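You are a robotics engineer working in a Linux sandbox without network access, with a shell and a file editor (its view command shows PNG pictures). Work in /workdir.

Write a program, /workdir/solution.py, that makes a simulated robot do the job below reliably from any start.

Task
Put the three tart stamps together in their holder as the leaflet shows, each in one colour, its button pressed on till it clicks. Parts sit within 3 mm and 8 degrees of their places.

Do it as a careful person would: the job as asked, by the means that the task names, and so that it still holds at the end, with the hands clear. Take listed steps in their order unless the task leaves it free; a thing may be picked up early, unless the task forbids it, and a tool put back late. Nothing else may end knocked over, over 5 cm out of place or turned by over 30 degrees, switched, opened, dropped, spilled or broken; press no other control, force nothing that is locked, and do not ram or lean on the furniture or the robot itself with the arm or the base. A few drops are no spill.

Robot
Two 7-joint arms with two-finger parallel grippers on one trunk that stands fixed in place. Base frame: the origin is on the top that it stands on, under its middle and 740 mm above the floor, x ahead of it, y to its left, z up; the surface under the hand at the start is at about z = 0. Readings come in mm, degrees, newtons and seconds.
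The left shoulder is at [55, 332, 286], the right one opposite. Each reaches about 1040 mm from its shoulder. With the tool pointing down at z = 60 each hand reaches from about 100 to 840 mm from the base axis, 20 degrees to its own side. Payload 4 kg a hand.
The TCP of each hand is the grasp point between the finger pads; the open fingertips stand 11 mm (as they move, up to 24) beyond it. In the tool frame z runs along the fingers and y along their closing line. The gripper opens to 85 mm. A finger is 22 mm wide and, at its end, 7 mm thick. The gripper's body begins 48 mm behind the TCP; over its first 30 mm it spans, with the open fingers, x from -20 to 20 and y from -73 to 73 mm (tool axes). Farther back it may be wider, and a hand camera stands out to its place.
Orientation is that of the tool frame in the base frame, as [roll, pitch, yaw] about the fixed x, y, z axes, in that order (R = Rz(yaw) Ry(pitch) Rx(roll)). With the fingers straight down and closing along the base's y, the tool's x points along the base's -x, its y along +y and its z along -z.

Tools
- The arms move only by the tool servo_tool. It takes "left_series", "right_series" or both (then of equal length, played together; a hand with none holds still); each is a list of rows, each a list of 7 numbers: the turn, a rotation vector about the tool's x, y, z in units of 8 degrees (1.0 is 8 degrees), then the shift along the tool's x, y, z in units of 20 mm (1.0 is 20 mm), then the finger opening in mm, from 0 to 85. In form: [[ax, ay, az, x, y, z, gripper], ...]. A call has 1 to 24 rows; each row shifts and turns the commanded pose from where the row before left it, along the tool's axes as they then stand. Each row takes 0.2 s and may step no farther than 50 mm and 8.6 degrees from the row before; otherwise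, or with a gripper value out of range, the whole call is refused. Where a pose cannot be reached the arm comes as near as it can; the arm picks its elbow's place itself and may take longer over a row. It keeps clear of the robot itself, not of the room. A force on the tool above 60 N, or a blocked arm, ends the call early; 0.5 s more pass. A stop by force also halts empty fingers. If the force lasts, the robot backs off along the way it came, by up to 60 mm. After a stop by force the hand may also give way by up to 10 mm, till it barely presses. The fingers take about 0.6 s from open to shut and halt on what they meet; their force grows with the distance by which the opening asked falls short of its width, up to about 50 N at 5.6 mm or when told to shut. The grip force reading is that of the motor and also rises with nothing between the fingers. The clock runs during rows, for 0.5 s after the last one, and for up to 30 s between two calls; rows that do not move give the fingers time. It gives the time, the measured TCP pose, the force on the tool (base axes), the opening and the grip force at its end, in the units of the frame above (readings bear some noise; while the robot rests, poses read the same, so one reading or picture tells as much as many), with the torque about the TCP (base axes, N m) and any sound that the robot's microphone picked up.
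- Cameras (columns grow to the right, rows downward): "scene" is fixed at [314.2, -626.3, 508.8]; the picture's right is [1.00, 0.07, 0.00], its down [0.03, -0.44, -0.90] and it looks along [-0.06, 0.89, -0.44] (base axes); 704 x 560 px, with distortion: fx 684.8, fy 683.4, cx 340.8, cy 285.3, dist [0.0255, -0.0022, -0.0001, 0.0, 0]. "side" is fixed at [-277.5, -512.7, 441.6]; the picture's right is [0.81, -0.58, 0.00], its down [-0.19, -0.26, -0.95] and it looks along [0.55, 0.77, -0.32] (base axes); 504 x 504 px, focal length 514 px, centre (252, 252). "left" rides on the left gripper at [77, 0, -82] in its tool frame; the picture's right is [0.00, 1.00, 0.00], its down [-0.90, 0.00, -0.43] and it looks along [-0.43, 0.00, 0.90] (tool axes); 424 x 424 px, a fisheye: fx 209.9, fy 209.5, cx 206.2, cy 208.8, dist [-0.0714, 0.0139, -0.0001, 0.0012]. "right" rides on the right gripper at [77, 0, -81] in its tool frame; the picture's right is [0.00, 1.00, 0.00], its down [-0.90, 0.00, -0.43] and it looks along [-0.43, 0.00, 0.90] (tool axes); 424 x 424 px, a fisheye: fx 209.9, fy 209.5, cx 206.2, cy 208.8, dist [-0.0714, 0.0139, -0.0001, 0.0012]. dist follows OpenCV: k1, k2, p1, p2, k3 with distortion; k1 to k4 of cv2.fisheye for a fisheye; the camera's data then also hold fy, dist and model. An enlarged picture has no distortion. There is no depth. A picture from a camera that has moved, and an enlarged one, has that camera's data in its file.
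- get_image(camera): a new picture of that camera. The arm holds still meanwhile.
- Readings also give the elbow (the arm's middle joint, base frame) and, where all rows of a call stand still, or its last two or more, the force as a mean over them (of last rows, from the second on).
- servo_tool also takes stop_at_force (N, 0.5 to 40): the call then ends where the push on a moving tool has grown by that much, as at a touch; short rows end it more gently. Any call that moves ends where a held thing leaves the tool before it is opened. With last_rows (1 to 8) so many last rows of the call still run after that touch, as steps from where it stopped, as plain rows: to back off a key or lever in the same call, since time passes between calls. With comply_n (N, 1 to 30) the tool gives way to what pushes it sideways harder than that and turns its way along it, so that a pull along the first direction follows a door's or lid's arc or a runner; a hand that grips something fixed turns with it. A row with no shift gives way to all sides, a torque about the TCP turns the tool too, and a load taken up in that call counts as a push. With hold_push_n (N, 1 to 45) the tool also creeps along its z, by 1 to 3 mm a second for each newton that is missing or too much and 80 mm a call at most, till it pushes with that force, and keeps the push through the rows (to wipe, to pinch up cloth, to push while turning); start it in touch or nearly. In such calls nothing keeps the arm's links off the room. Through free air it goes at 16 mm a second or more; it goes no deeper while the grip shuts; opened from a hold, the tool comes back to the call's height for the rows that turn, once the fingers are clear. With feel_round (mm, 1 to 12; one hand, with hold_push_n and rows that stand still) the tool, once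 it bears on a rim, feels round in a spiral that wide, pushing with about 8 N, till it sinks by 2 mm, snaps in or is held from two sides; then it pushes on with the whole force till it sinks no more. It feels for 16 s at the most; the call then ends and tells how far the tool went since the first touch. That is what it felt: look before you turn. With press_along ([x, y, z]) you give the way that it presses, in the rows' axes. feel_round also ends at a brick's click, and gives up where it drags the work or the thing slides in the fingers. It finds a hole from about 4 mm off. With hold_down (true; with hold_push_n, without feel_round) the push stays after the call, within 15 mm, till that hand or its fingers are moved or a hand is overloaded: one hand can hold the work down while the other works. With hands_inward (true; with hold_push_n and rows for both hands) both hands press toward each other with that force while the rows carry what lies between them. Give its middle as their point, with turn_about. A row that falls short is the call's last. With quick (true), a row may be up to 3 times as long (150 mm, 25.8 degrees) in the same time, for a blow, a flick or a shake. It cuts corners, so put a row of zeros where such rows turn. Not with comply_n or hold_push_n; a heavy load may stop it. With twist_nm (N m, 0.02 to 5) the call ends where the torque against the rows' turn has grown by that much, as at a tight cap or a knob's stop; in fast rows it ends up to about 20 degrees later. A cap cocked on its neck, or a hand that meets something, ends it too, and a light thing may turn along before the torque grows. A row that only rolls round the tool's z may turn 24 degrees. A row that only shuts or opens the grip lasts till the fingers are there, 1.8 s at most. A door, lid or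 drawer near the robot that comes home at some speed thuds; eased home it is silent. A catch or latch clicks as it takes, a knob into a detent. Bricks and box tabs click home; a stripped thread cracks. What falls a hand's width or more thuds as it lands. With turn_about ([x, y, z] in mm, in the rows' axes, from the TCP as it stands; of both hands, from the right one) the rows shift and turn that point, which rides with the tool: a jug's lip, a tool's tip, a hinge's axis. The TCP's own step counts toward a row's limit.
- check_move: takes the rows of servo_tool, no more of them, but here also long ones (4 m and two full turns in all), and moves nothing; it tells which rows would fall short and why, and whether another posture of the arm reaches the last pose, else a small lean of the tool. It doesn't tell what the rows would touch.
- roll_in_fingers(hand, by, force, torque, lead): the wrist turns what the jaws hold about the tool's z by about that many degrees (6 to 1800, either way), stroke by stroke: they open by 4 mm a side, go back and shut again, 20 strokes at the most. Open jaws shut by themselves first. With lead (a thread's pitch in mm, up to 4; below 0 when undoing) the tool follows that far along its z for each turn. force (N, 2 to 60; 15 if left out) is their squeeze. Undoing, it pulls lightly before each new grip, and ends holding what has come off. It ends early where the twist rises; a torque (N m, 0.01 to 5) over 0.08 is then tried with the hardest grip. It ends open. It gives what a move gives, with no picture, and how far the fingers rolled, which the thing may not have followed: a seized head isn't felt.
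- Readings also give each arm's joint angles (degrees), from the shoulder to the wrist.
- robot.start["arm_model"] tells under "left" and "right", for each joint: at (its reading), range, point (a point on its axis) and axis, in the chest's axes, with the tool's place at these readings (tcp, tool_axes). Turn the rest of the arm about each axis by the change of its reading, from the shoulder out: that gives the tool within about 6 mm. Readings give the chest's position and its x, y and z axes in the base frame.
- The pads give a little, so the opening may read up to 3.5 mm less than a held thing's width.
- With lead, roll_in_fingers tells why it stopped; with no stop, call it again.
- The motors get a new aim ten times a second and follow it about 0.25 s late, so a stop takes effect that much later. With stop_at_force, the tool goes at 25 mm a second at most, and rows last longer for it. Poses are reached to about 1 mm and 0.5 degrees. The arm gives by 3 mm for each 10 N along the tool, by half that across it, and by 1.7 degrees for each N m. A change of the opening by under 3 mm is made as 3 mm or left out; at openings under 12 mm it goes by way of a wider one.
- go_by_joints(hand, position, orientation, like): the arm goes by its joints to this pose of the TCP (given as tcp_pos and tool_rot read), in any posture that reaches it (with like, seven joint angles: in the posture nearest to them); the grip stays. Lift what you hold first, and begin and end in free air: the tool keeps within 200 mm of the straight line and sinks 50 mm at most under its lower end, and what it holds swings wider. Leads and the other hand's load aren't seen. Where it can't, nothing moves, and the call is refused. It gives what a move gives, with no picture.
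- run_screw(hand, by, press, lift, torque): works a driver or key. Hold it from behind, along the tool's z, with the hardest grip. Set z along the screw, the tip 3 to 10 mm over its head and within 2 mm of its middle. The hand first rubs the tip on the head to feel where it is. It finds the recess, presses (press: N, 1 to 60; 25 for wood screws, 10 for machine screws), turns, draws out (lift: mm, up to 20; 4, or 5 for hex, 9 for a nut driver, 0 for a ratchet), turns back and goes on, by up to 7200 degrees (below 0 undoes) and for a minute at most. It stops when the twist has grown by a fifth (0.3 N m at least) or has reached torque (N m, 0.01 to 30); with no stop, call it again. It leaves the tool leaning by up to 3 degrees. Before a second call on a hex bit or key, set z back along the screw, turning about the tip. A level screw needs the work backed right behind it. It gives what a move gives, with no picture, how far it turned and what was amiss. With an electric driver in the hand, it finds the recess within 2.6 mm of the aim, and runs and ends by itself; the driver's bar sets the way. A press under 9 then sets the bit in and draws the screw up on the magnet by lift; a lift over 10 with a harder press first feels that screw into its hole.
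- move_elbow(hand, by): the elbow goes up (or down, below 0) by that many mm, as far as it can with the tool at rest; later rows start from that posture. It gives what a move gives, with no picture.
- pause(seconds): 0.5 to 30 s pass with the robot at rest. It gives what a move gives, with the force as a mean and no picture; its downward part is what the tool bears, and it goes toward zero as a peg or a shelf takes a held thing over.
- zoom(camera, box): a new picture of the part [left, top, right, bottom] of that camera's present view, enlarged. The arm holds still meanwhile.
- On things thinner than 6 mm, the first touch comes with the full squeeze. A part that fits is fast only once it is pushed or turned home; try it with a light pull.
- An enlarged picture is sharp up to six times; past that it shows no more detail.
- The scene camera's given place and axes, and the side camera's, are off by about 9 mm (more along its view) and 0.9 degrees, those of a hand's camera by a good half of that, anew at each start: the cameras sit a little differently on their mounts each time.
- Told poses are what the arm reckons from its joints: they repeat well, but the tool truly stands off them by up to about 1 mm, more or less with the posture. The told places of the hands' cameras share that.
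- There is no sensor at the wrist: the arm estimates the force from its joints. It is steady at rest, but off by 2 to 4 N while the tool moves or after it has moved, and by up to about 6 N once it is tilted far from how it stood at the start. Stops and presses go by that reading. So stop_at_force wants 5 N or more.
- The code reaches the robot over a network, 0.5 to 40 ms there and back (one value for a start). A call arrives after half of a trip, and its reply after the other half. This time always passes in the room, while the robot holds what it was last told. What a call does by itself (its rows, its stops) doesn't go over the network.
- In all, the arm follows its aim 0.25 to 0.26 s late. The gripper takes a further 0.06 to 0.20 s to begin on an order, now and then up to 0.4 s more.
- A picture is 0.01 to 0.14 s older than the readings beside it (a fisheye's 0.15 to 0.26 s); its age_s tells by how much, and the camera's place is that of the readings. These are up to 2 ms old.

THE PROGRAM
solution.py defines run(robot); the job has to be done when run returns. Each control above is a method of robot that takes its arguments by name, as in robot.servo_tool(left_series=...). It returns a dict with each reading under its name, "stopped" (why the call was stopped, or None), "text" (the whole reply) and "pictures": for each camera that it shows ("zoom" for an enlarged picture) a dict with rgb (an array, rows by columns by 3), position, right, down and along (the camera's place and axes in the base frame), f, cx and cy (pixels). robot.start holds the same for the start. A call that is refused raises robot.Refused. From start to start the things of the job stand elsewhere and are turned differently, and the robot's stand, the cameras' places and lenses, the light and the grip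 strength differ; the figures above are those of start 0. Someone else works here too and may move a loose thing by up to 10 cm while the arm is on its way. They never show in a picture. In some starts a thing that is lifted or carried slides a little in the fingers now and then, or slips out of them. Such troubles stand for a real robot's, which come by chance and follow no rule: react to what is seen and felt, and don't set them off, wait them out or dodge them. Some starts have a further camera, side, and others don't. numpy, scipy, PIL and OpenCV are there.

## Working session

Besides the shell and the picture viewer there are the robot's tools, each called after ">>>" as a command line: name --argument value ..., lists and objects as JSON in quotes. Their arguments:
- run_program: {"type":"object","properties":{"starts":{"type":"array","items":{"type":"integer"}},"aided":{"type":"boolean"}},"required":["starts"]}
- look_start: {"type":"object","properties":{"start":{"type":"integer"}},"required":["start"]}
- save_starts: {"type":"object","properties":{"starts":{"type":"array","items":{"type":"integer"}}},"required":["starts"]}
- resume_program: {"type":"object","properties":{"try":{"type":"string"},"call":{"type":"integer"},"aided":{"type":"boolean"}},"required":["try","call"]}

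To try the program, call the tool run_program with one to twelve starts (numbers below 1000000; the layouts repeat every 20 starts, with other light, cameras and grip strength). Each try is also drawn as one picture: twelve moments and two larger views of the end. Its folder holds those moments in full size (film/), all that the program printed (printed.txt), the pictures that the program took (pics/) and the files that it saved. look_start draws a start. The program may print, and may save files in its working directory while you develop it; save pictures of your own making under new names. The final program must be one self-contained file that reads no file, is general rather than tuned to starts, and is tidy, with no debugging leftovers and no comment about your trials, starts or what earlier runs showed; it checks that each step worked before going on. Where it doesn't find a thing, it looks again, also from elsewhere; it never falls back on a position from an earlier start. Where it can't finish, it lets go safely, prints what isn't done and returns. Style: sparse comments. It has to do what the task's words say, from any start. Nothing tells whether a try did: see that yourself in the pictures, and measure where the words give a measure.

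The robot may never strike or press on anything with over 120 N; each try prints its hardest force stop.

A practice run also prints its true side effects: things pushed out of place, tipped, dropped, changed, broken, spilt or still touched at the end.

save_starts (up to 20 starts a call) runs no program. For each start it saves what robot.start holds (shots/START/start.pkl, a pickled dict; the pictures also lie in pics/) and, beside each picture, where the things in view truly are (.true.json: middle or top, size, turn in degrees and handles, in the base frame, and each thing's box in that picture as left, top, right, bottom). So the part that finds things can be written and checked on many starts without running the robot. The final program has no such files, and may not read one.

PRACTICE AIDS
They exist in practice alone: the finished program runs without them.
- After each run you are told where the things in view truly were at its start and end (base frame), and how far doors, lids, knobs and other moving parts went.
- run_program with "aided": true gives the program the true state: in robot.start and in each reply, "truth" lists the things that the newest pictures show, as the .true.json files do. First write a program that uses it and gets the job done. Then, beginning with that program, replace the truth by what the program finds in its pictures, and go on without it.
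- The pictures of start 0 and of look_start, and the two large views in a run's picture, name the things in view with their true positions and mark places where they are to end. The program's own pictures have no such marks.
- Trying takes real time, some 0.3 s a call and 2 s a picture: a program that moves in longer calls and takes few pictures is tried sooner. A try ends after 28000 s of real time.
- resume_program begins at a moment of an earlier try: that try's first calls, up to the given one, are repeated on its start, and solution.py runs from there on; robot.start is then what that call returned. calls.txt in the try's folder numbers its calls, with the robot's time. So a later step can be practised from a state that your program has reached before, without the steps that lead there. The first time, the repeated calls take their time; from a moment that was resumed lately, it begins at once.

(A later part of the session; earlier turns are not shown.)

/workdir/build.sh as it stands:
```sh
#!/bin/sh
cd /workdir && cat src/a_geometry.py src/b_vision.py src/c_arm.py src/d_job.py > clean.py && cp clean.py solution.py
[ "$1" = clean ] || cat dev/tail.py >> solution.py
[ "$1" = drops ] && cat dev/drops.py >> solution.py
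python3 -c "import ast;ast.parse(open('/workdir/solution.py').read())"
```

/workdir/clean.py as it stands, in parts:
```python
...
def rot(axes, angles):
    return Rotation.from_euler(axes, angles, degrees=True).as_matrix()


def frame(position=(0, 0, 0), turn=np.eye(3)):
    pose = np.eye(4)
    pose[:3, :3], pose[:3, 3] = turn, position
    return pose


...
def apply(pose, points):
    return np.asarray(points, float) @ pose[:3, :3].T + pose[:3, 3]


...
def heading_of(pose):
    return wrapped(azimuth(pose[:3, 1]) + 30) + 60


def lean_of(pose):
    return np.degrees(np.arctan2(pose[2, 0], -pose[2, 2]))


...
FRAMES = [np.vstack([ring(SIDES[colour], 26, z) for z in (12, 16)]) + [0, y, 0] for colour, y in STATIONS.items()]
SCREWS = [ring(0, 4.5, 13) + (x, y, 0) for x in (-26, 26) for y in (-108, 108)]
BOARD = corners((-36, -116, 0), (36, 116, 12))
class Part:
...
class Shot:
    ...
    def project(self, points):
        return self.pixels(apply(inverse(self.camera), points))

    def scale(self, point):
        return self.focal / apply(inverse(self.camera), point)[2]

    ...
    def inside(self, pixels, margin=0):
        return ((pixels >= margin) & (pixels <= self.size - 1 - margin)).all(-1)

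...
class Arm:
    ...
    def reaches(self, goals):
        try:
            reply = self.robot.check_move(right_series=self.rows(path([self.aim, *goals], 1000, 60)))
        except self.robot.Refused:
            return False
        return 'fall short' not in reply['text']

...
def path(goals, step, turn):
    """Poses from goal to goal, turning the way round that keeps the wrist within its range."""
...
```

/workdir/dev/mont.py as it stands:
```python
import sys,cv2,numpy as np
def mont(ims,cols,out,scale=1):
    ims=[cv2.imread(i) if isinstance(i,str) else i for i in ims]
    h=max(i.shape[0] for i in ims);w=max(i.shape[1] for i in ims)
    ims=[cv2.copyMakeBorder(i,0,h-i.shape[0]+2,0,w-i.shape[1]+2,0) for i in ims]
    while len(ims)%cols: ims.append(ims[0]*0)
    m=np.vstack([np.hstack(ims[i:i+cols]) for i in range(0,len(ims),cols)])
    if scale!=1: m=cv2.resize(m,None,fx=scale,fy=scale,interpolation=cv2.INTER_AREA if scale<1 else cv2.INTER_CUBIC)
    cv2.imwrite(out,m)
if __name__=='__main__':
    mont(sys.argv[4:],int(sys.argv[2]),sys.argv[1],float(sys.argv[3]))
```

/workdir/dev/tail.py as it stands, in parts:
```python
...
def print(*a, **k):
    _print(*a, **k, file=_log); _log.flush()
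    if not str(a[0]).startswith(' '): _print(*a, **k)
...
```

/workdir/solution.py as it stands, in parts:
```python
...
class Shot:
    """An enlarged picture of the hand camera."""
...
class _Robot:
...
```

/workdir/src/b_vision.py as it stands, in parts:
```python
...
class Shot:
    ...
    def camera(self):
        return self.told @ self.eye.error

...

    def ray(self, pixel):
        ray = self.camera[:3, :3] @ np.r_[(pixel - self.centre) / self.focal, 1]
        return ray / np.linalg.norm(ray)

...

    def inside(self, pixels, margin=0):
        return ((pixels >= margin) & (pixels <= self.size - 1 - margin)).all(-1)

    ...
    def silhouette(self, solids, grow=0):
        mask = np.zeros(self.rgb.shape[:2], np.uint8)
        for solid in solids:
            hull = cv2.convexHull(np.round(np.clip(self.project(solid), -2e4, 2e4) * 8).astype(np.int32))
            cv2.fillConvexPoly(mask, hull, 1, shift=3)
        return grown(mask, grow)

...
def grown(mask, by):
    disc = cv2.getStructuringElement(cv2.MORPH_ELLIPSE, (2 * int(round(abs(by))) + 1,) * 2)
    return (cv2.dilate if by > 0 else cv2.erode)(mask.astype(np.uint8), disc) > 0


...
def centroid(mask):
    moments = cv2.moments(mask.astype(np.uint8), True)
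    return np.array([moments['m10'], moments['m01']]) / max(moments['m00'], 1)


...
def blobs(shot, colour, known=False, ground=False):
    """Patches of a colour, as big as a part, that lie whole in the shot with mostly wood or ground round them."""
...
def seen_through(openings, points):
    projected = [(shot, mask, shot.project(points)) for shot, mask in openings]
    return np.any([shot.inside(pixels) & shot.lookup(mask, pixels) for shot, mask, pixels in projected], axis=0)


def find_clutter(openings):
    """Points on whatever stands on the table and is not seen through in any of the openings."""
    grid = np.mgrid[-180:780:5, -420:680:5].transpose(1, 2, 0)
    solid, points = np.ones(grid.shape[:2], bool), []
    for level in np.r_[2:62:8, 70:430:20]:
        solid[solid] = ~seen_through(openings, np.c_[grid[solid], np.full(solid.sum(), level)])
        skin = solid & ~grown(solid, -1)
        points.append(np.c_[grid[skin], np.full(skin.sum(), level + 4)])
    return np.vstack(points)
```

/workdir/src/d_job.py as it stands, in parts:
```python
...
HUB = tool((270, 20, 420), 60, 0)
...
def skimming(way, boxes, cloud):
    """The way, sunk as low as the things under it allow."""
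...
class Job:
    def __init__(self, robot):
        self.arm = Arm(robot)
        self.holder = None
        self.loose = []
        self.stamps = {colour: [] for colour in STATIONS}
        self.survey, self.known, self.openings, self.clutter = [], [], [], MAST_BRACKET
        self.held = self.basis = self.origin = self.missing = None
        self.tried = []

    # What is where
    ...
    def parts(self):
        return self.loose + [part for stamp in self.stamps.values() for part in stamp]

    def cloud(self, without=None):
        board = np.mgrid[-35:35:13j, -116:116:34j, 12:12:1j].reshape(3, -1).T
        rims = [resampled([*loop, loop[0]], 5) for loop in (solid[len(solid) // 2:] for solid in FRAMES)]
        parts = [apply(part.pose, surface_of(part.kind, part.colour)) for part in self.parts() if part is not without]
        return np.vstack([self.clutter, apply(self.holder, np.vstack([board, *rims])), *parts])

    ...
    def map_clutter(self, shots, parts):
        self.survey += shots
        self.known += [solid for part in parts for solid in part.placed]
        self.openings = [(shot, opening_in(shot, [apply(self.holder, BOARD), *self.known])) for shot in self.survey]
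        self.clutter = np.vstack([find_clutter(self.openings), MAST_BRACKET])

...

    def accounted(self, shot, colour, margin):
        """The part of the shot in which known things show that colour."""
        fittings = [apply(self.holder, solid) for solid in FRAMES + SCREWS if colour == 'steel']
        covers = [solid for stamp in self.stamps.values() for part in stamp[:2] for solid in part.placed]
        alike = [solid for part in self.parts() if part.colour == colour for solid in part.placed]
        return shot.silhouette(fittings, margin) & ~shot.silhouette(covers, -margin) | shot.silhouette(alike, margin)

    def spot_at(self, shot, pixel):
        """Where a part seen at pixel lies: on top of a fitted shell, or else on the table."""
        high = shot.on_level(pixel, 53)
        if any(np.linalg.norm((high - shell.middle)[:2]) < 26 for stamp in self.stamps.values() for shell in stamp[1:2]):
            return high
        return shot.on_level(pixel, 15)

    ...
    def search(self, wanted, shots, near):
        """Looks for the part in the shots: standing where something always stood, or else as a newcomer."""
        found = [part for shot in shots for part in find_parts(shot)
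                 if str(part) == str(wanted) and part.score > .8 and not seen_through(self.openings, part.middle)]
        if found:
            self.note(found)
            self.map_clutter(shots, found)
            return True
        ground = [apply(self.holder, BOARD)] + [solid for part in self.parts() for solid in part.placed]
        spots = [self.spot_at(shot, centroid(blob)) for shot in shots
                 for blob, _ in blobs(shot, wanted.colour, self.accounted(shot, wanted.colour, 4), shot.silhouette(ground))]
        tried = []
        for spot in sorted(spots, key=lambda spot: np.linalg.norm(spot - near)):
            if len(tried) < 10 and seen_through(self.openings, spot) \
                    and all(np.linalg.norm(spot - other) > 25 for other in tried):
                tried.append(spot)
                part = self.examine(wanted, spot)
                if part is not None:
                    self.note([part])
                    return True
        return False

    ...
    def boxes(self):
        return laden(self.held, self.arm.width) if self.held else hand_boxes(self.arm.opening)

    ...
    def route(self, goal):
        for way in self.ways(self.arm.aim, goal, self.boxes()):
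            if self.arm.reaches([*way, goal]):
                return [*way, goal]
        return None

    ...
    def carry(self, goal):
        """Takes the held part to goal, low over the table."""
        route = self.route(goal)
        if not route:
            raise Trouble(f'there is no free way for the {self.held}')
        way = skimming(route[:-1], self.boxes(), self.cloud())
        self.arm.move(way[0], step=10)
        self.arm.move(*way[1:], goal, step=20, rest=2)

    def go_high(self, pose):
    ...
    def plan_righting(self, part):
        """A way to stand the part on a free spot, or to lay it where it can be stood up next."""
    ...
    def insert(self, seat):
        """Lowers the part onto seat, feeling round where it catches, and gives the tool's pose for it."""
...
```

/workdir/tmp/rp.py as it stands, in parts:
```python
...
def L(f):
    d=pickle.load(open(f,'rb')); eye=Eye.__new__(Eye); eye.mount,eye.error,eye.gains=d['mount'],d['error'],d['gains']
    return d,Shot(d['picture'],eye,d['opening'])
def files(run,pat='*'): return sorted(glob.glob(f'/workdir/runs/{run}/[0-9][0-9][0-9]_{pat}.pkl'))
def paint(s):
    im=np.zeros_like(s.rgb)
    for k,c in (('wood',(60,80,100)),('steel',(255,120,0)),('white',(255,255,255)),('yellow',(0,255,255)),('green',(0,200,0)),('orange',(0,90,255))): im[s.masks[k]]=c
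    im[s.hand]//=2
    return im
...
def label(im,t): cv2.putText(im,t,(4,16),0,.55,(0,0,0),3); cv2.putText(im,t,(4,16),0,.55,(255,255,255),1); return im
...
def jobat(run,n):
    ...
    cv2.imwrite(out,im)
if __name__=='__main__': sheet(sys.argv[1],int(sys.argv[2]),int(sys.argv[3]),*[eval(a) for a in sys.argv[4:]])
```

>>> run_program --starts '[90,91,93,94,96,97]' --aided true

```text
start 90: the program ran to its end; ended at 1170 s after 929 calls; force stops 0; side effects: none; picture: runs/025_start90/film.png
truly, at the start (base frame, mm): yellow stamp plunger middle [401.0, 276.0, 34.0], turned 62.0 degrees; yellow stamp shell middle [368.0, -126.0, 17.0], turned 98.0 degrees; stamp spring middle [345.0, 310.0, 11.0], turned -150.0 degrees; green stamp plunger middle [397.0, 358.0, 34.0], turned -2.0 degrees; green stamp shell middle [398.0, -13.0, 17.0], turned 20.0 degrees; stamp spring middle [349.0, 116.0, 11.0], turned 48.0 degrees; orange stamp plunger middle [269.0, 261.0, 34.0], turned -104.0 degrees; orange stamp shell middle [149.0, 104.0, 17.0], turned 109.0 degrees; stamp spring middle [303.0, -119.0, 11.0], turned 64.0 degrees; yellow stamp button middle [168.0, 221.0, 10.0], turned 160.0 degrees; green stamp button middle [345.0, 250.0, 10.0], turned -176.0 degrees; orange stamp button middle [86.0, -3.0, 10.0], turned -72.0 degrees; tart stamp leaflet middle [569.0, 90.0, 133.0], turned -90.0 degrees; brass thumb nut middle [320.0, -197.0, 9.0], turned -90.0 degrees; bearing block middle [230.0, -204.0, 15.0], turned -90.0 degrees
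truly, at the end (base frame, mm): yellow stamp plunger middle [251.0, 162.0, 46.0], turned -76.0 degrees; yellow stamp shell middle [250.0, 162.0, 33.0], turned 134.0 degrees; stamp spring middle [465.0, 129.0, 7.0], turned 5.0 degrees; green stamp plunger middle [250.0, 90.0, 46.0], turned -91.0 degrees; green stamp shell middle [249.0, 90.0, 33.0], turned -1.0 degrees; stamp spring middle [251.0, 162.0, 61.0], turned 50.0 degrees; orange stamp plunger middle [250.0, 18.0, 46.0], turned -90.0 degrees; orange stamp shell middle [249.0, 17.0, 33.0], turned 91.0 degrees; stamp spring middle [249.0, 90.0, 61.0], turned 103.0 degrees; yellow stamp button middle [168.0, 221.0, 10.0], turned 160.0 degrees; green stamp button middle [345.0, 250.0, 10.0], turned -176.0 degrees; orange stamp button middle [86.0, -3.0, 10.0], turned -72.0 degrees; tart stamp leaflet middle [569.0, 90.0, 133.0], turned -90.0 degrees
Trouble: forced drop
Trouble: forced drop
Trouble: forced drop
Trouble: forced drop
Trouble: forced drop
Trouble: forced drop
Trouble: the steel spring is not on its seat
Trouble: forced drop
Not done: spring of the orange stamp, button of the yellow stamp, button of the green stamp, button of the orange stamp
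real s 1003 calls 929 shots 206

start 91: the program ran to its end; ended at 1843 s after 1422 calls; force stops 0; side effects: none; picture: runs/025_start91/film.png
truly, at the start (base frame, mm): yellow stamp plunger middle [266.0, 292.0, 34.0], turned 67.0 degrees; yellow stamp shell middle [195.0, -91.0, 17.0], turned -37.0 degrees; stamp spring middle [328.0, 388.0, 11.0], turned -51.0 degrees; green stamp plunger middle [152.0, 135.0, 34.0], turned -61.0 degrees; green stamp shell middle [344.0, 115.0, 17.0], turned 0.0 degrees; stamp spring middle [332.0, 214.0, 11.0], turned 158.0 degrees; orange stamp plunger middle [383.0, 232.0, 34.0], turned 7.0 degrees; orange stamp shell middle [102.0, 49.0, 17.0], turned 129.0 degrees; stamp spring middle [214.0, 314.0, 11.0], turned -142.0 degrees; yellow stamp button middle [364.0, -137.0, 10.0], turned -36.0 degrees; green stamp button middle [331.0, 55.0, 10.0], turned 150.0 degrees; orange stamp button middle [417.0, 38.0, 10.0], turned -170.0 degrees; tart stamp leaflet middle [569.0, 90.0, 133.0], turned -90.0 degrees; brass thumb nut middle [320.0, -197.0, 9.0], turned -90.0 degrees; roller bridge middle [410.0, -285.0, 12.0], turned -90.0 degrees; brass thumb nut middle [320.0, -255.0, 9.0], turned -90.0 degrees
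truly, at the end (base frame, mm): yellow stamp plunger middle [250.0, 161.0, 46.0], turned 65.0 degrees; yellow stamp shell middle [251.0, 162.0, 33.0], turned -36.0 degrees; stamp spring middle [250.0, 19.0, 61.0], turned 118.0 degrees; green stamp plunger middle [250.0, 90.0, 46.0], turned 90.0 degrees; green stamp shell middle [250.0, 91.0, 33.0], turned 90.0 degrees; stamp spring middle [251.0, 162.0, 61.0], turned 159.0 degrees; orange stamp plunger middle [250.0, 18.0, 46.0], turned 30.0 degrees; orange stamp shell middle [250.0, 19.0, 33.0], turned -30.0 degrees; stamp spring middle [250.0, 91.0, 61.0], turned -143.0 degrees; yellow stamp button middle [250.0, 161.0, 83.0], turned -31.0 degrees; green stamp button middle [250.0, 90.0, 83.0], turned 74.0 degrees; orange stamp button middle [250.0, 18.0, 83.0], turned -161.0 degrees
Trouble: forced drop
Trouble: forced drop
Trouble: forced drop
Trouble: forced drop
Trouble: forced drop
Trouble: forced drop
Trouble: forced drop
Trouble: forced drop
Trouble: forced drop
All three stamps are put together.
real s 1593 calls 1422 shots 285

start 93: the program ran to its end; ended at 1058 s after 840 calls; force stops 0; side effects: none; picture: runs/025_start93/film.png
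truly, at the start (base frame, mm): yellow stamp plunger middle [312.0, 415.0, 34.0], turned 93.0 degrees; yellow stamp shell middle [204.0, 146.0, 17.0], turned 143.0 degrees; stamp spring middle [224.0, 208.0, 11.0], turned -110.0 degrees; green stamp plunger middle [396.0, 168.0, 34.0], turned -115.0 degrees; green stamp shell middle [384.0, 88.0, 17.0], turned 24.0 degrees; stamp spring middle [181.0, -11.0, 11.0], turned 58.0 degrees; orange stamp plunger middle [423.0, 319.0, 34.0], turned 51.0 degrees; orange stamp shell middle [117.0, 88.0, 17.0], turned -9.0 degrees; stamp spring middle [281.0, -23.0, 11.0], turned 23.0 degrees; yellow stamp button middle [389.0, -49.0, 10.0], turned -51.0 degrees; green stamp button middle [234.0, 310.0, 10.0], turned 161.0 degrees; orange stamp button middle [354.0, 337.0, 10.0], turned 100.0 degrees; tart stamp leaflet middle [619.0, 140.0, 133.0], turned -90.0 degrees; brass thumb nut middle [370.0, -147.0, 9.0], turned -90.0 degrees; bearing block middle [280.0, -154.0, 15.0], turned -90.0 degrees; brass thumb nut middle [370.0, -205.0, 9.0], turned -90.0 degrees
truly, at the end (base frame, mm): yellow stamp plunger middle [301.0, 212.0, 46.0], turned 113.0 degrees; yellow stamp shell middle [301.0, 212.0, 33.0], turned 143.0 degrees; stamp spring middle [301.0, 212.0, 61.0], turned -111.0 degrees; green stamp plunger middle [300.0, 140.0, 46.0], turned -90.0 degrees; green stamp shell middle [300.0, 141.0, 33.0], turned 91.0 degrees; stamp spring middle [300.0, 68.0, 61.0], turned 58.0 degrees; orange stamp plunger middle [300.0, 68.0, 46.0], turned 90.0 degrees; orange stamp shell middle [300.0, 68.0, 33.0], turned 31.0 degrees; stamp spring middle [301.0, 140.0, 61.0], turned 24.0 degrees; yellow stamp button middle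 [301.0, 212.0, 83.0], turned -52.0 degrees; green stamp button middle [300.0, 140.0, 83.0], turned -48.0 degrees; orange stamp button middle [300.0, 68.0, 83.0], turned 51.0 degrees; bearing block middle [280.0, -154.0, 15.0], turned -90.0 degrees
Trouble: forced drop
Trouble: forced drop
Trouble: forced drop
Trouble: forced drop
All three stamps are put together.
real s 954 calls 840 shots 167

start 94: the program ran to its end; ended at 1781 s after 1377 calls; force stops 0; side effects: none; picture: runs/025_start94/film.png
truly, at the start (base frame, mm): yellow stamp plunger middle [352.0, 373.0, 34.0], turned -79.0 degrees; yellow stamp shell middle [210.0, 253.0, 17.0], turned -90.0 degrees; stamp spring middle [376.0, 103.0, 11.0], turned 146.0 degrees; green stamp plunger middle [137.0, 218.0, 34.0], turned -140.0 degrees; green stamp shell middle [390.0, 41.0, 17.0], turned 75.0 degrees; stamp spring middle [226.0, 122.0, 11.0], turned 35.0 degrees; orange stamp plunger middle [148.0, 143.0, 34.0], turned -156.0 degrees; orange stamp shell middle [457.0, 175.0, 17.0], turned -107.0 degrees; stamp spring middle [462.0, 5.0, 11.0], turned -108.0 degrees; yellow stamp button middle [426.0, 238.0, 10.0], turned -69.0 degrees; green stamp button middle [326.0, -56.0, 10.0], turned 4.0 degrees; orange stamp button middle [283.0, 439.0, 10.0], turned 59.0 degrees; tart stamp leaflet middle [619.0, 158.0, 133.0], turned -89.0 degrees; brass thumb nut middle [370.0, -147.0, 9.0], turned -90.0 degrees; bearing block middle [280.0, -154.0, 15.0], turned -90.0 degrees; brass thumb nut middle [370.0, -205.0, 9.0], turned -90.0 degrees
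truly, at the end (base frame, mm): yellow stamp plunger middle [299.0, 212.0, 46.0], turned 90.0 degrees; yellow stamp shell middle [299.0, 212.0, 33.0], turned -15.0 degrees; stamp spring middle [299.0, 140.0, 61.0], turned 150.0 degrees; green stamp plunger middle [300.0, 140.0, 46.0], turned 180.0 degrees; green stamp shell middle [299.0, 140.0, 33.0], turned -180.0 degrees; stamp spring middle [299.0, 212.0, 61.0], turned -156.0 degrees; orange stamp plunger middle [300.0, 68.0, 46.0], turned -150.0 degrees; orange stamp shell middle [300.0, 68.0, 33.0], turned 30.0 degrees; stamp spring middle [300.0, 68.0, 61.0], turned -83.0 degrees; yellow stamp button middle [299.0, 212.0, 83.0], turned -40.0 degrees; green stamp button middle [300.0, 140.0, 83.0], turned -102.0 degrees; orange stamp button middle [300.0, 68.0, 83.0], turned 77.0 degrees; bearing block middle [280.0, -154.0, 15.0], turned -90.0 degrees
Trouble: forced drop
Trouble: the yellow plunger is no longer in place
Trouble: forced drop
Trouble: forced drop
Trouble: forced drop
Trouble: forced drop
Trouble: forced drop
Trouble: a pose was out of reach
Trouble: a pose was out of reach
Trouble: forced drop
All three stamps are put together.
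real s 1536 calls 1377 shots 278

start 96: the program ran to its end; ended at 943 s after 788 calls; force stops 0; side effects: none; picture: runs/025_start96/film.png
truly, at the start (base frame, mm): yellow stamp plunger middle [103.0, 96.0, 34.0], turned 156.0 degrees; yellow stamp shell middle [345.0, -86.0, 17.0], turned 158.0 degrees; stamp spring middle [347.0, 202.0, 11.0], turned 38.0 degrees; green stamp plunger middle [262.0, 301.0, 34.0], turned 48.0 degrees; green stamp shell middle [374.0, 51.0, 17.0], turned -13.0 degrees; stamp spring middle [345.0, 148.0, 11.0], turned -135.0 degrees; orange stamp plunger middle [381.0, 312.0, 34.0], turned -116.0 degrees; orange stamp shell middle [94.0, -40.0, 17.0], turned -61.0 degrees; stamp spring middle [177.0, 6.0, 11.0], turned 108.0 degrees; yellow stamp button middle [174.0, -102.0, 10.0], turned 120.0 degrees; green stamp button middle [162.0, 231.0, 10.0], turned 7.0 degrees; orange stamp button middle [245.0, -129.0, 10.0], turned -167.0 degrees; tart stamp leaflet middle [567.0, 24.0, 133.0], turned -89.0 degrees; brass thumb nut middle [320.0, -197.0, 9.0], turned -90.0 degrees; bearing block middle [230.0, -204.0, 15.0], turned -90.0 degrees
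truly, at the end (base frame, mm): yellow stamp plunger middle [251.0, 163.0, 46.0], turned 156.0 degrees; yellow stamp shell middle [251.0, 163.0, 33.0], turned 157.0 degrees; stamp spring middle [250.0, 90.0, 61.0], turned 36.0 degrees; green stamp plunger middle [250.0, 90.0, 46.0], turned 90.0 degrees; green stamp shell middle [250.0, 90.0, 33.0], turned -180.0 degrees; stamp spring middle [251.0, 163.0, 61.0], turned -134.0 degrees; orange stamp plunger middle [250.0, 18.0, 46.0], turned -30.0 degrees; orange stamp shell middle [250.0, 19.0, 33.0], turned 30.0 degrees; stamp spring middle [50.0, -32.0, 7.0], turned -155.0 degrees; yellow stamp button middle [174.0, -102.0, 10.0], turned 120.0 degrees; green stamp button middle [162.0, 231.0, 10.0], turned 7.0 degrees; orange stamp button middle [245.0, -129.0, 10.0], turned -167.0 degrees; tart stamp leaflet middle [567.0, 24.0, 133.0], turned -89.0 degrees
Trouble: forced drop
Trouble: forced drop
Trouble: the green shell is not where it was
Trouble: forced drop
Trouble: forced drop
Not done: spring of the orange stamp, button of the yellow stamp, button of the green stamp, button of the orange stamp
real s 834 calls 788 shots 164

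start 97: the program ran to its end; ended at 945 s after 765 calls; force stops 0; side effects: none; picture: runs/025_start97/film.png
truly, at the start (base frame, mm): yellow stamp plunger middle [409.0, 115.0, 34.0], turned -64.0 degrees; yellow stamp shell middle [340.0, 168.0, 17.0], turned 91.0 degrees; stamp spring middle [328.0, -123.0, 11.0], turned -14.0 degrees; green stamp plunger middle [313.0, 48.0, 34.0], turned -90.0 degrees; green stamp shell middle [411.0, 25.0, 17.0], turned 86.0 degrees; stamp spring middle [152.0, 93.0, 11.0], turned -43.0 degrees; orange stamp plunger middle [369.0, -40.0, 34.0], turned -75.0 degrees; orange stamp shell middle [220.0, -131.0, 17.0], turned -171.0 degrees; stamp spring middle [426.0, 226.0, 11.0], turned -145.0 degrees; yellow stamp button middle [299.0, -63.0, 10.0], turned -169.0 degrees; green stamp button middle [111.0, 86.0, 10.0], turned -78.0 degrees; orange stamp button middle [167.0, 145.0, 10.0], turned -95.0 degrees; tart stamp leaflet middle [570.0, 142.0, 133.0], turned -92.0 degrees; brass thumb nut middle [320.0, -197.0, 9.0], turned -90.0 degrees; bearing block middle [230.0, -204.0, 15.0], turned -90.0 degrees; brass thumb nut middle [320.0, -255.0, 9.0], turned -90.0 degrees
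truly, at the end (base frame, mm): yellow stamp plunger middle [249.0, 162.0, 46.0], turned -67.0 degrees; yellow stamp shell middle [249.0, 162.0, 33.0], turned 97.0 degrees; stamp spring middle [249.0, 90.0, 61.0], turned -34.0 degrees; green stamp plunger middle [250.0, 89.0, 46.0], turned -90.0 degrees; green stamp shell middle [249.0, 90.0, 33.0], turned 180.0 degrees; stamp spring middle [249.0, 162.0, 61.0], turned -1.0 degrees; orange stamp plunger middle [250.0, 18.0, 46.0], turned -90.0 degrees; orange stamp shell middle [250.0, 18.0, 33.0], turned -150.0 degrees; stamp spring middle [250.0, 18.0, 61.0], turned 131.0 degrees; yellow stamp button middle [249.0, 162.0, 83.0], turned -19.0 degrees; green stamp button middle [250.0, 89.0, 83.0], turned -78.0 degrees; orange stamp button middle [250.0, 18.0, 83.0], turned -94.0 degrees
Trouble: forced drop
Trouble: forced drop
Trouble: forced drop
All three stamps are put together.
real s 868 calls 765 shots 156
```

```bash
cd /workdir; for s in 90 96; do echo "== $s"; tac runs/025_start$s/log.txt | sed '/## DROP/q' | tac | grep -v "check:" | cut -c1-170; grep -c "check:" runs/025_start$s/log.txt; done; ls runs/025_start90/*.pkl | tail -48 | xargs -n1 basename | sed 's/.pkl//' | awk -F_ '{k=$2; if(k!=p) printf "%s ", $0; p=k}'; echo;  ls runs/025_start96/*.pkl | tail -48 | xargs -n1 basename | sed 's/.pkl//' | awk -F_ '{k=$2; if(k!=p) printf "%s ", $0; p=k}'; grep -n -B8 -A3 "out of reach" runs/025_start94/log.txt | grep -v check: | cut -c1-260 | head -50
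```

```text
== 90
  ## DROP steel spring topple [291. 171.  99.]
      truth stamp spring [465.0, 129.0, 7.0] 5.0 90 call 835 tcp [299. 178. 124.]
Trouble: forced drop
    examine [ 332.4 -303.9    6.3] 90 9 0.3 4
    examine [ 381.4 -256.2  183.1] 31 88 0.17 3
Not done: spring of the orange stamp, button of the yellow stamp, button of the green stamp, button of the orange stamp
real s 1003 calls 929 shots 206
1
== 96
  ## DROP steel spring end [246.  22. 102.]
      !! call 715 874.8 ['heard: thud']
      truth stamp spring [68.0, -18.0, 7.0] 30.0 90 call 715 tcp [247.  19. 132.]
      truth stamp spring [49.0, -31.0, 7.0] -155.0 90 call 716 tcp [247.  19. 132.]
Trouble: forced drop
    placed [ 5.85 -0.53] 0 0.0
    examine [ 48.6 -28.5  33.3] 55 172 0.32 4
Not done: spring of the orange stamp, button of the yellow stamp, button of the green stamp, button of the orange stamp
real s 834 calls 788 shots 164
2
158_examine 160_fit_part 161_confirm 162_take 163_study_hold 164_fit_part 165_accept 167_fit_part 168_confirm 169_take 170_study_hold 171_search_near 172_look_round 192_examine 
116_fit_part 117_accept 118_confirm 119_take 120_search_near 121_examine 125_confirm 126_take 127_search_near 128_examine 132_fit_part 133_confirm 134_take 135_study_hold 136_accept 137_search_near 138_look_round 158_examine 273-Trouble: forced drop
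274-    examine [453.8 211.7  10.3] 180 94 0.94 4
275-  == yellow button call 942 shot 204 at [453.82 211.69  10.25] RIGHT heading 75 -> 140 lean 58 -> -35 z 25
276-    confirm [453.42 211.76  10.25] 178.4 0.77
277-    take [453.21 212.17] 178.9 0.55
278-    settle [ 0.3  -0.16 -0.11] call 951
279-      ** in hand off by [ 0.3 -0.9 -0.9] tilt 180 call 954 tcp [449. 196. 140.] w 28.0
280-      ** in hand off by [ 1.3 -0.  -0.1] tilt 115 call 955 tcp [254. 107. 105.] w 28.0
281:      !! call 956 1184.1 ["right hand out of reach, approached as far as the arm can: row 7 (row 7: the arm would meet the robot's body; short by 5.0 mm and 2.0 degrees)"]
282-      ** in hand off by [ 0.6  0.4 -0.9] tilt 97 call 956 tcp [198.  82.  56.] w 28.0
283:Trouble: a pose was out of reach
284-      ** in hand off by [-0.1 -0.8  0. ] tilt 168 call 959 tcp [412. 180.  60.] w 28.0
285-      ** in hand off by [ 0.6 -0.1 -0.9] tilt 180 call 960 tcp [448. 196.  40.] w 28.0
286-    contorted [52, 47, 17, 112, 52, -50, -31]
--
288-    examine [453.  213.   10.3] 180 -102 0.92 4
290-  == yellow button call 985 shot 211 at [453.02 212.98  10.25] RIGHT heading 75 -> 140 lean 58 -> -35 z 25
291-    confirm [452.88 213.29  10.25] 178.4 0.76
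292-    take [452.31 213.32] 178.1 0.57
293-    settle [ 0.62 -0.47 -0.91] call 997
294-      ** in hand off by [-1.4  0.3  0.3] tilt 180 call 1000 tcp [448. 197. 138.] w 28.0
295-      ** in hand off by [-0.6  0.3  0.3] tilt 115 call 1001 tcp [254. 108. 104.] w 28.0
296:      !! call 1002 1263.7 ["right hand out of reach, approached as far as the arm can: row 8 (row 8: the arm would meet the robot's body; short by 5.0 mm and 2.0 degrees)"]
297-      ** in hand off by [-0.  -0.   0.3] tilt 97 call 1002 tcp [198.  83.  54.] w 28.0
298:Trouble: a pose was out of reach
299-      ** in hand off by [-0.8 -0.3 -0.2] tilt 168 call 1005 tcp [413. 180.  58.] w 28.0
300-      ** in hand off by [-0.5 -0.1 -0.3] tilt 180 call 1006 tcp [448. 196.  38.] w 28.0
301-    contorted [48, 46, 12, 112, 50, -47, -27]
```

```bash
cd /workdir/tmp && cat > t5.py <<'E'
exec(open('rp.py').read().split("if __name__")[0])
ims=[]
for run,lo,hi,P in (('025_start90',171,192,(465,129,7)),('025_start96',137,164,(50,-32,7))):
    P=np.array(P,float); k=0
    for f in files(run)[lo:hi]:
        d,s=L(f); c=s.project(P)
        if s.inside(c,20) and k<6 and ('examine' in f or k<4-(run[-1]=='6')*2):
            k+=1
            r=int(55*s.scale(P)); c=c.astype(int)
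            cut=lambda im:cv2.resize(cv2.copyMakeBorder(im,r,r,r,r,0)[c[1]:c[1]+2*r,c[0]:c[0]+2*r],(260,260))
            ims.append(np.vstack([label(cut(s.rgb[...,::-1].copy()),os.path.basename(f)[:12]),cut(paint(s))]))
for i,im in enumerate(ims): pass
rows=[np.hstack(ims[i:i+5]+[ims[0]*0]*(5-len(ims[i:i+5]))) for i in range(0,len(ims),5)]
cv2.imwrite('a.png',np.vstack(rows))
E
python3 t5.py
```

```text
(no output)
```

View /workdir/tmp/a.png

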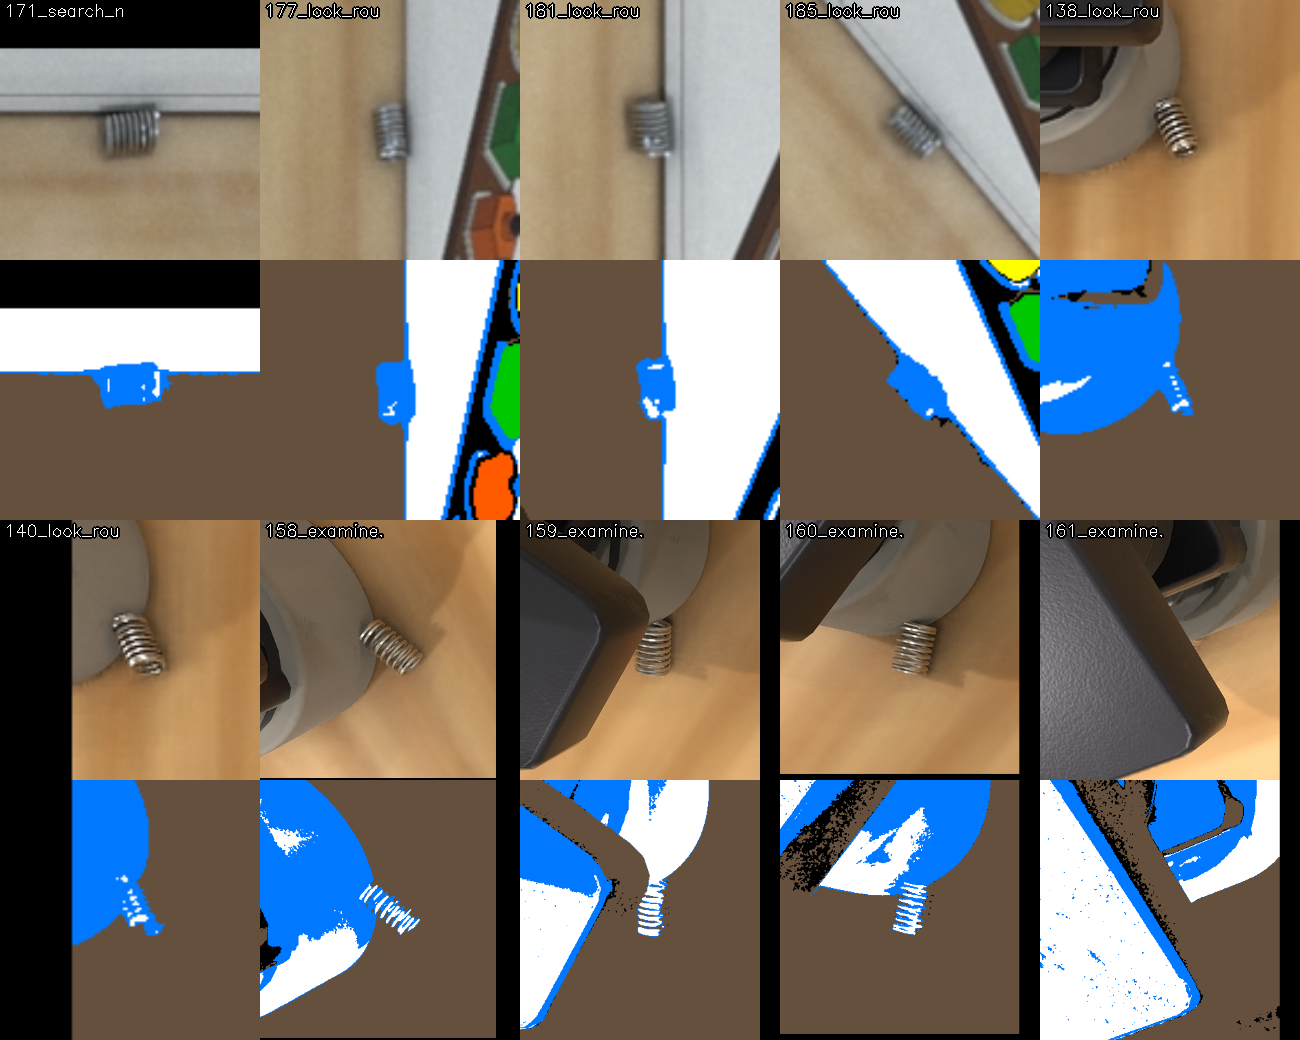

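```bash
cd /workdir && python3 - <<'E'
p='src/b_vision.py'; s=open(p).read()
old=s[s.index("    def ray(self, pixel):"):s.index("    def inside(self")]
new='''    def ray(self, pixels):
        rays = np.insert((pixels - self.centre) / self.focal, 2, 1, axis=-1) @ self.camera[:3, :3].T
        return rays / np.linalg.norm(rays, axis=-1, keepdims=True)

    def on_level(self, pixels, height):
        rays = self.ray(pixels)
        return self.camera[:3, 3] + rays * (height - self.camera[2, 3]) / np.minimum(rays[..., 2:], -.05)

'''
s=s.replace(old,new)
s=s.replace('''def find_clutter(openings):''','''def built_over(shot, openings):
    """The part of the shot where the table shows in none of the openings."""
    pixels = np.mgrid[:shot.size[0], :shot.size[1]].T
    return ~seen_through(openings, shot.on_level(pixels, 0))


def find_clutter(openings):''')
open(p,'w').write(s)
p='src/d_job.py'; s=open(p).read()
old=s[s.index("    def accounted(self"):s.index("    def spot_at(")]
new='''    def accounted(self, shot, colour, margin):
        """The part of the shot in which known things show that colour."""
        mask = shot.silhouette([solid for part in self.parts() if part.colour == colour for solid in part.placed], margin)
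        if colour == 'steel':
            fittings = shot.silhouette([apply(self.holder, solid) for solid in FRAMES + SCREWS], margin)
            covers = [solid for stamp in self.stamps.values() for part in stamp[:2] for solid in part.placed]
            mask |= fittings & ~shot.silhouette(covers, -margin) | grown(built_over(shot, self.openings), margin / 2)
        return mask

'''
s=s.replace(old,new)
s=s.replace('''        way = skimming(route[:-1], self.boxes(), self.cloud())
''','''        way = skimming(route[:-1], self.boxes(), self.cloud())
        if not self.arm.reaches([*way[::1 + len(way) // 16], goal]):
            way = route[:-1]
''')
open(p,'w').write(s)
E
cd tmp && cat > t6.py <<'E'
exec(open('rp.py').read().split("if __name__")[0])
ims=[]
for run,lo,hi,P in (('025_start90',171,192,(465,129,7)),('025_start96',137,158,(50,-32,7))):
    job,S,d=jobat(run,lo); P=np.array(P,float); out=[]; t=time.time(); k=0
    for f in files(run)[lo:hi]:
        d,s=L(f)
        ground = [apply(job.holder, BOARD)] + [solid for part in job.parts() for solid in part.placed]
        K=job.accounted(s,'steel',4)
        sp=[job.spot_at(s,centroid(b)) for b,_ in blobs(s,'steel',K,s.silhouette(ground))]
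        out+=[tuple(q[:2].round().astype(int).tolist()) for q in sp if seen_through(job.openings,q)]
        c=s.project(P)
        if s.inside(c,20) and k<3:
            k+=1; r=int(55*s.scale(P)); c=c.astype(int); im=paint(s); im[K]=im[K]//2+np.uint8([100,0,100])
            ims.append(cv2.resize(cv2.copyMakeBorder(im,r,r,r,r,0)[c[1]:c[1]+2*r,c[0]:c[0]+2*r],(220,220)))
    print(run,out,time.time()-t)
    job.arm.reading={'right_width':85}; job.tried=[]
    yaw=5+90 if '90' in run else -155+90
    sp=Part('spring','steel',frame(P,rot('ZY',(yaw,90)))@frame((0,0,-10.7))); job.loose.append(sp); job.arm.aim=HUB
    p=job.plan_righting(sp); print(p and (heading_of(p.grasp),lean_of(p.grasp),p.width,p.grasp[:3,3]))
    c=job.cloud(without=sp); near=c[(np.linalg.norm(c[:,:2]-P[:2],axis=1)<14)]; print(near[near[:,2]<25].tolist())
cv2.imwrite('a.png',np.hstack(ims))
E
python3 t6.py
```

```text
025_start90 [(464, 130), (-99, -82), (-98, -150), (292, -187), (406, -207), (65, -60), (466, 147), (-96, 122), (459, 132), (47, 22), (406, 427), (464, 129), (42, 383), (460, 134), (424, -291)] 3.572575330734253
(np.float64(0.0), np.float64(50.00000000000001), np.float64(21.81894621170234), array([444.04, 129.2 ,  27.01]))
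[[475.0, 120.0, 6.0], [475.0, 125.0, 6.0], [475.0, 130.0, 6.0], [475.0, 135.0, 6.0], [475.0, 120.0, 14.0], [475.0, 125.0, 14.0], [475.0, 130.0, 14.0], [475.0, 135.0, 14.0], [475.0, 120.0, 22.0], [475.0, 125.0, 22.0], [475.0, 130.0, 22.0], [475.0, 135.0, 22.0]]
025_start96 [(53, -35), (291, -184), (60, -37), (395, -235), (48, -281), (412, -206), (49, 288), (394, 431), (395, 429), (101, 294), (54, -30), (150, 428), (413, -208), (424, -289)] 3.9863903522491455
None
[[40.0, -25.0, 6.0], [45.0, -20.0, 6.0], [40.0, -25.0, 14.0], [45.0, -20.0, 14.0], [40.0, -25.0, 22.0], [45.0, -20.0, 22.0]]
```

View /workdir/tmp/a.png

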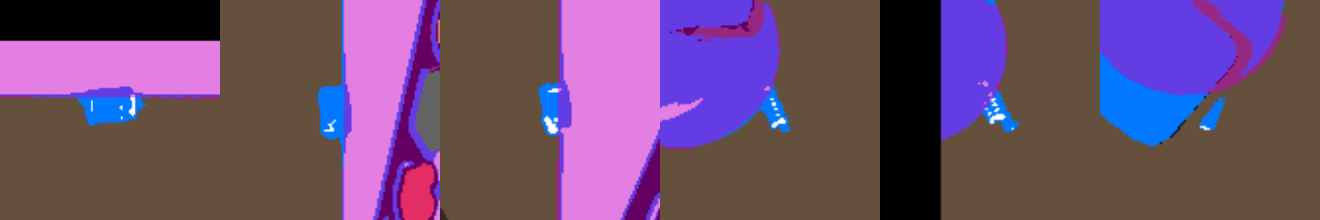

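```bash
cd /workdir && python3 - <<'E'
p='src/d_job.py'; s=open(p).read()
old=s[s.index("        tried = []\n        for spot in sorted(spots"):s.index("                tried.append(spot)")]
new='''        spots, tried = np.array([spot for spot in spots if seen_through(self.openings, spot)]), []

        def doubt(spot):
            return (np.linalg.norm(spots - spot, axis=1) < 12).sum() < 2, np.linalg.norm(spot - near)

        for spot in sorted(spots, key=doubt):
            if len(tried) < 10 and all(np.linalg.norm(spot - other) > 25 for other in tried):
'''
s=s.replace(old,new)
open(p,'w').write(s)
E
cat > dev/resume.py <<'E'

# ---- resume from a saved state ----
import glob as _glob
_RUN, _N = open('/workdir/dev/resume.txt').read().split()
_F = sorted(_glob.glob(f'/workdir/runs/{_RUN}/[0-9][0-9][0-9]_*.pkl')); _load = lambda f: pickle.load(open(f, 'rb'))
def _restore(job):
    d, eye = _load(_F[int(_N)]), job.arm.eye
    eye.mount, eye.error, eye.gains = d['mount'], d['error'], d['gains']
    job.holder = d['holder']
    job.map_clutter([Shot(_load(f)['picture'], eye, 85) for f in _F[:12] if 'look_round' in f], [Part(*p) for p in _load(_F[15])['loose']])
    job.stamps = {c: [Part(*p) for p in v] for c, v in d['stamps'].items()}
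    job.loose = [Part(*p) for p in d['loose']]
    job.missing = d['missing'] and Part(*d['missing'])
    job.arm.opening = round(job.arm.width)
Job.get_bearings = _restore
park_left = lambda robot: None
_init = _Robot.__init__
def _merged(s, r):
    _init(s, r); base = _load('/workdir/shots/0/start.pkl'); s.start = {**base, **r.start, 'pictures': base['pictures']}
_Robot.__init__ = _merged
E
sed -i 's#^\[ "$1" = drops \].*#&\n[ "$1" = resume ] \&\& cat dev/resume.py >> solution.py#' build.sh; echo "025_start90 171" > dev/resume.txt; ./build.sh resume; python3 -c "
import pickle;d=pickle.load(open('runs/025_start90/171_search_near.pkl','rb'));print(d['call'],d['missing'])"; sed -n 834,846p runs/025_start90/calls.txt | cut -c1-100
```

```text
841 None
834 1077.2 s servo_tool
835 1078.4 s servo_tool
836 1080.1 s servo_tool
837 1081.7 s servo_tool
838 1082.6 s servo_tool
839 1082.7 s check_move
840 1085.4 s servo_tool
841 1085.5 s zoom
842 1085.7 s check_move
843 1089.4 s servo_tool
844 1089.5 s check_move
845 1092.4 s servo_tool
846 1092.4 s zoom
```

>>> resume_program --try "025_start90" --call 840 --aided true

```text
start 90: the program ran to its end; ended at 1455 s after 292 calls; force stops 0; side effects: none; picture: runs/026_start90/film.png
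truly, at the start (base frame, mm): yellow stamp plunger middle [401.0, 276.0, 34.0], turned 62.0 degrees; yellow stamp shell middle [368.0, -126.0, 17.0], turned 98.0 degrees; stamp spring middle [345.0, 310.0, 11.0], turned -150.0 degrees; green stamp plunger middle [397.0, 358.0, 34.0], turned -2.0 degrees; green stamp shell middle [398.0, -13.0, 17.0], turned 20.0 degrees; stamp spring middle [349.0, 116.0, 11.0], turned 48.0 degrees; orange stamp plunger middle [269.0, 261.0, 34.0], turned -104.0 degrees; orange stamp shell middle [149.0, 104.0, 17.0], turned 109.0 degrees; stamp spring middle [303.0, -119.0, 11.0], turned 64.0 degrees; yellow stamp button middle [168.0, 221.0, 10.0], turned 160.0 degrees; green stamp button middle [345.0, 250.0, 10.0], turned -176.0 degrees; orange stamp button middle [86.0, -3.0, 10.0], turned -72.0 degrees; tart stamp leaflet middle [569.0, 90.0, 133.0], turned -90.0 degrees; brass thumb nut middle [320.0, -197.0, 9.0], turned -90.0 degrees; bearing block middle [230.0, -204.0, 15.0], turned -90.0 degrees
truly, at the end (base frame, mm): yellow stamp plunger middle [250.0, 162.0, 46.0], turned -76.0 degrees; yellow stamp shell middle [250.0, 162.0, 33.0], turned 134.0 degrees; stamp spring middle [249.0, 17.0, 61.0], turned -46.0 degrees; green stamp plunger middle [251.0, 90.0, 46.0], turned -90.0 degrees; green stamp shell middle [250.0, 90.0, 33.0], turned 0.0 degrees; stamp spring middle [250.0, 162.0, 61.0], turned 50.0 degrees; orange stamp plunger middle [250.0, 17.0, 46.0], turned -90.0 degrees; orange stamp shell middle [249.0, 17.0, 33.0], turned 91.0 degrees; stamp spring middle [250.0, 90.0, 61.0], turned 103.0 degrees; yellow stamp button middle [250.0, 162.0, 83.0], turned 160.0 degrees; green stamp button middle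 [251.0, 90.0, 83.0], turned -175.0 degrees; orange stamp button middle [250.0, 17.0, 83.0], turned -33.0 degrees
All three stamps are put together.
real s 353 calls 292 shots 63
```

```bash
cd /workdir && grep -v "check:" runs/026_start90/log.txt | head -32 | cut -c1-200; python3 dev/sum.py '025*' | grep -v "^   ok" | sed -E 's/\| truth [^|]*//g; s/c[0-9]+ s[0-9]+ //; s/ z [0-9]+//' | grep -E "^#|Trouble|None|ROUGH|X[0-9]{2}|E[0-9]|!!|(examine.*){2}" | cut -c1-330
```

```text
    examine [465.7 129.1   6.3] 90 97 0.94 4
  == steel spring call 46 shot 20 at [465.69 129.12   6.3 ] RIGHT None
  == steel spring call 49 shot 20 at [465.69 129.12   6.3 ] ROUGH heading 0 -> 20 lean 40 -> 40 z 29
    confirm [465.69 129.12   6.3 ] 7.1 1.00
    take [467.01 118.5 ] 7.1 1.00
    settle [ 0.2   0.19 -0.2 ] call 58
      truth stamp spring [379.0, -20.0, 7.0] 23.0 90 call 65 tcp [364. -26.  27.]
    contorted [107, 37, 62, 141, 27, -16, -69]
    swing True [62, 13, 4, 71, -1, 96, 2] call 69
    examine [378.8 -20.7   6.3] 90 113 0.8 4
  == steel spring call 87 shot 27 at [378.83 -20.66   6.3 ] RIGHT heading 113 -> 100 lean -38 -> 52 z 29
    confirm [378.83 -20.66   6.3 ] -156.8 1.00
    take [383.04 -30.49] -156.8 1.00
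    settle [ 0.47  0.42 -0.64] call 99
      ** in hand off by [-0.2 -0.  -0.5] tilt 90 call 103 tcp [373.  -6.  58.] w 13.7
      ** in hand off by [-0.4 -0.2 -0.6] tilt 1 call 104 tcp [364.  98.  41.] w 13.7
      truth stamp spring [360.0, 119.0, 11.0] -46.0 0 call 106 tcp [364.  98.  27.]
    contorted [-11, 62, -63, 115, 17, 7, 60]
    swing True [59, 13, 0, 70, 0, 96, 1] call 110
    examine [359.5 118.4  10.2] 0 -145 0.91 4
  == steel spring call 128 shot 34 at [359.53 118.39  10.2 ] seat heading 15 -> 16 lean 10 -> 10 z 29
    placed [-1.55 -0.47] 0 0.75
    sight [-1.55 -0.47] 1.2 0.75
    confirm [359.62 118.44  10.7 ] 0.6 0.79
    take [359.44 118.03] 0.7 0.56
    settle [ 0.16 -0.11 -0.05] call 140
    study [ 0.61 -0.24 -0.32] 0.65
    sight [ 0.47 -0.13] 0.1 0.69
    settle [ 0.16 -0.07 -0.11] call 149
    touch True 0.29 [0. 0.] [0.16 0.23] [-0.3 -1.5  0.2]
    placed [-1.32 -0.35] 0 0.84
  == yellow button call 159 shot 40 at [167.79 220.26  10.25] seat heading 15 -> 15 lean 10 -> 10 z 28
# 025_start90
   ypl RIGHT None
   ypl ROUGH h60>-40 l0>0 | examine [336.7 79. 11.6] 105 114 0.88 4
   gpl RIGHT None
   gpl ROUGH h45>80 l-10>-10 | examine [ 208.9 -123.8 11. ] 104 -67 0.91 4
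   ssp seat h-15>-11 l-10>-10 | t-0.1 | placed [ 6.51 -1.37] 0 0.33 | Trouble: the steel spring is not on its seat
   ssp seat h60>20 l10>10 | ## DROP steel spring topple [291. 171. 99.] | examine [ 332.4 -303.9 6.3] 90 9 0.3 4 | examine [ 381.4 -256.2 183.1] 31 88 0.17 3 | Not done: spring of the orange stamp, button of the yellow stamp, button of the green stamp, button of the orange stamp
# 025_start91
   osh RIGHT h119>120 l50>-28 | E8 | examine [345.2 -39.1 21.6] 90 -60 0.98 4
   ssp RIGHT None
   ssp ROUGH h135>140 l-30>-30 | examine [278.3 -97.7 6.3] 90 42 0.72 4
   ssp RIGHT h42>100 l-20>61 | E3 | examine [360.7 217. 10.2] 0 -156 0.96 4
   obu RIGHT None
   obu ROUGH h0>0 l0>0 | examine [340.1 -80.9 10.3] 180 147 0.97 4
# 025_start93
   obu RIGHT None
   obu ROUGH h0>-20 l0>0 | examine [379.5 -39.6 10.3] 180 -83 0.95 4
   obu RIGHT h-30>100 l50>-43 | E3 | examine [425.2 61.6 14.1] 91 -80 0.95 4
# 025_start94
   ysh seat h30>31 l0>0 | ## DROP yellow shell end [298. 211. 73.] | !! call 165 188.6 ['stopped in row 12 (right hand): the held thing left the tool; the commanded pose is now the measured one'] | ** in hand off by [12.3 23.5 12.7] tilt 97 call 165 tcp [209. 256. 46.] w 0.0 
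   ysh seat h90>107 l-10>-10 | placed [-0.76 1.4 ] 6.0 0.0 | Trouble: the yellow plunger is no longer in place | placed [ 0.2 -0.16] 6.0 0.0 | X2 | examine [178.7 59.5 11.4] 105 -82 0.88 4
   ybu RIGHT h75>140 l58>-35 | !! call 956 1184.1 ["right hand out of reach, approached as far as the arm can: row 7 (row 7: the arm would meet the robot's body; short by 5.0 mm and 2.0 degrees)"] | Trouble: a pose was out of reach | examine [453. 213. 10.3] 180 -102 0.92 4 | X1
   ybu RIGHT h75>140 l58>-35 | !! call 1002 1263.7 ["right hand out of reach, approached as far as the arm can: row 8 (row 8: the arm would meet the robot's body; short by 5.0 mm and 2.0 degrees)"] | Trouble: a pose was out of reach | examine [453.7 213.4 10.3] 180 82 0.94 4 | X1
   ybu RIGHT h60>100 l50>-43 | E3 | X1 | swing False [102, 18, 64, 73, 163, -98, -121] call 1053 | examine [421.5 39.4 14.1] 91 -79 0.9 4
# 025_start96
   gsh seat h130>90 l-10>-10 | take [422.85 61.53] 40.7 0.00 | Trouble: the green shell is not where it was | examine [422.5 141. 17. ] 0 4 0.95 4
# 025_start97
   ybu RIGHT h161>100 l-30>61 | E4 | examine [360.9 180.1 10.3] 0 17 0.87 4
```

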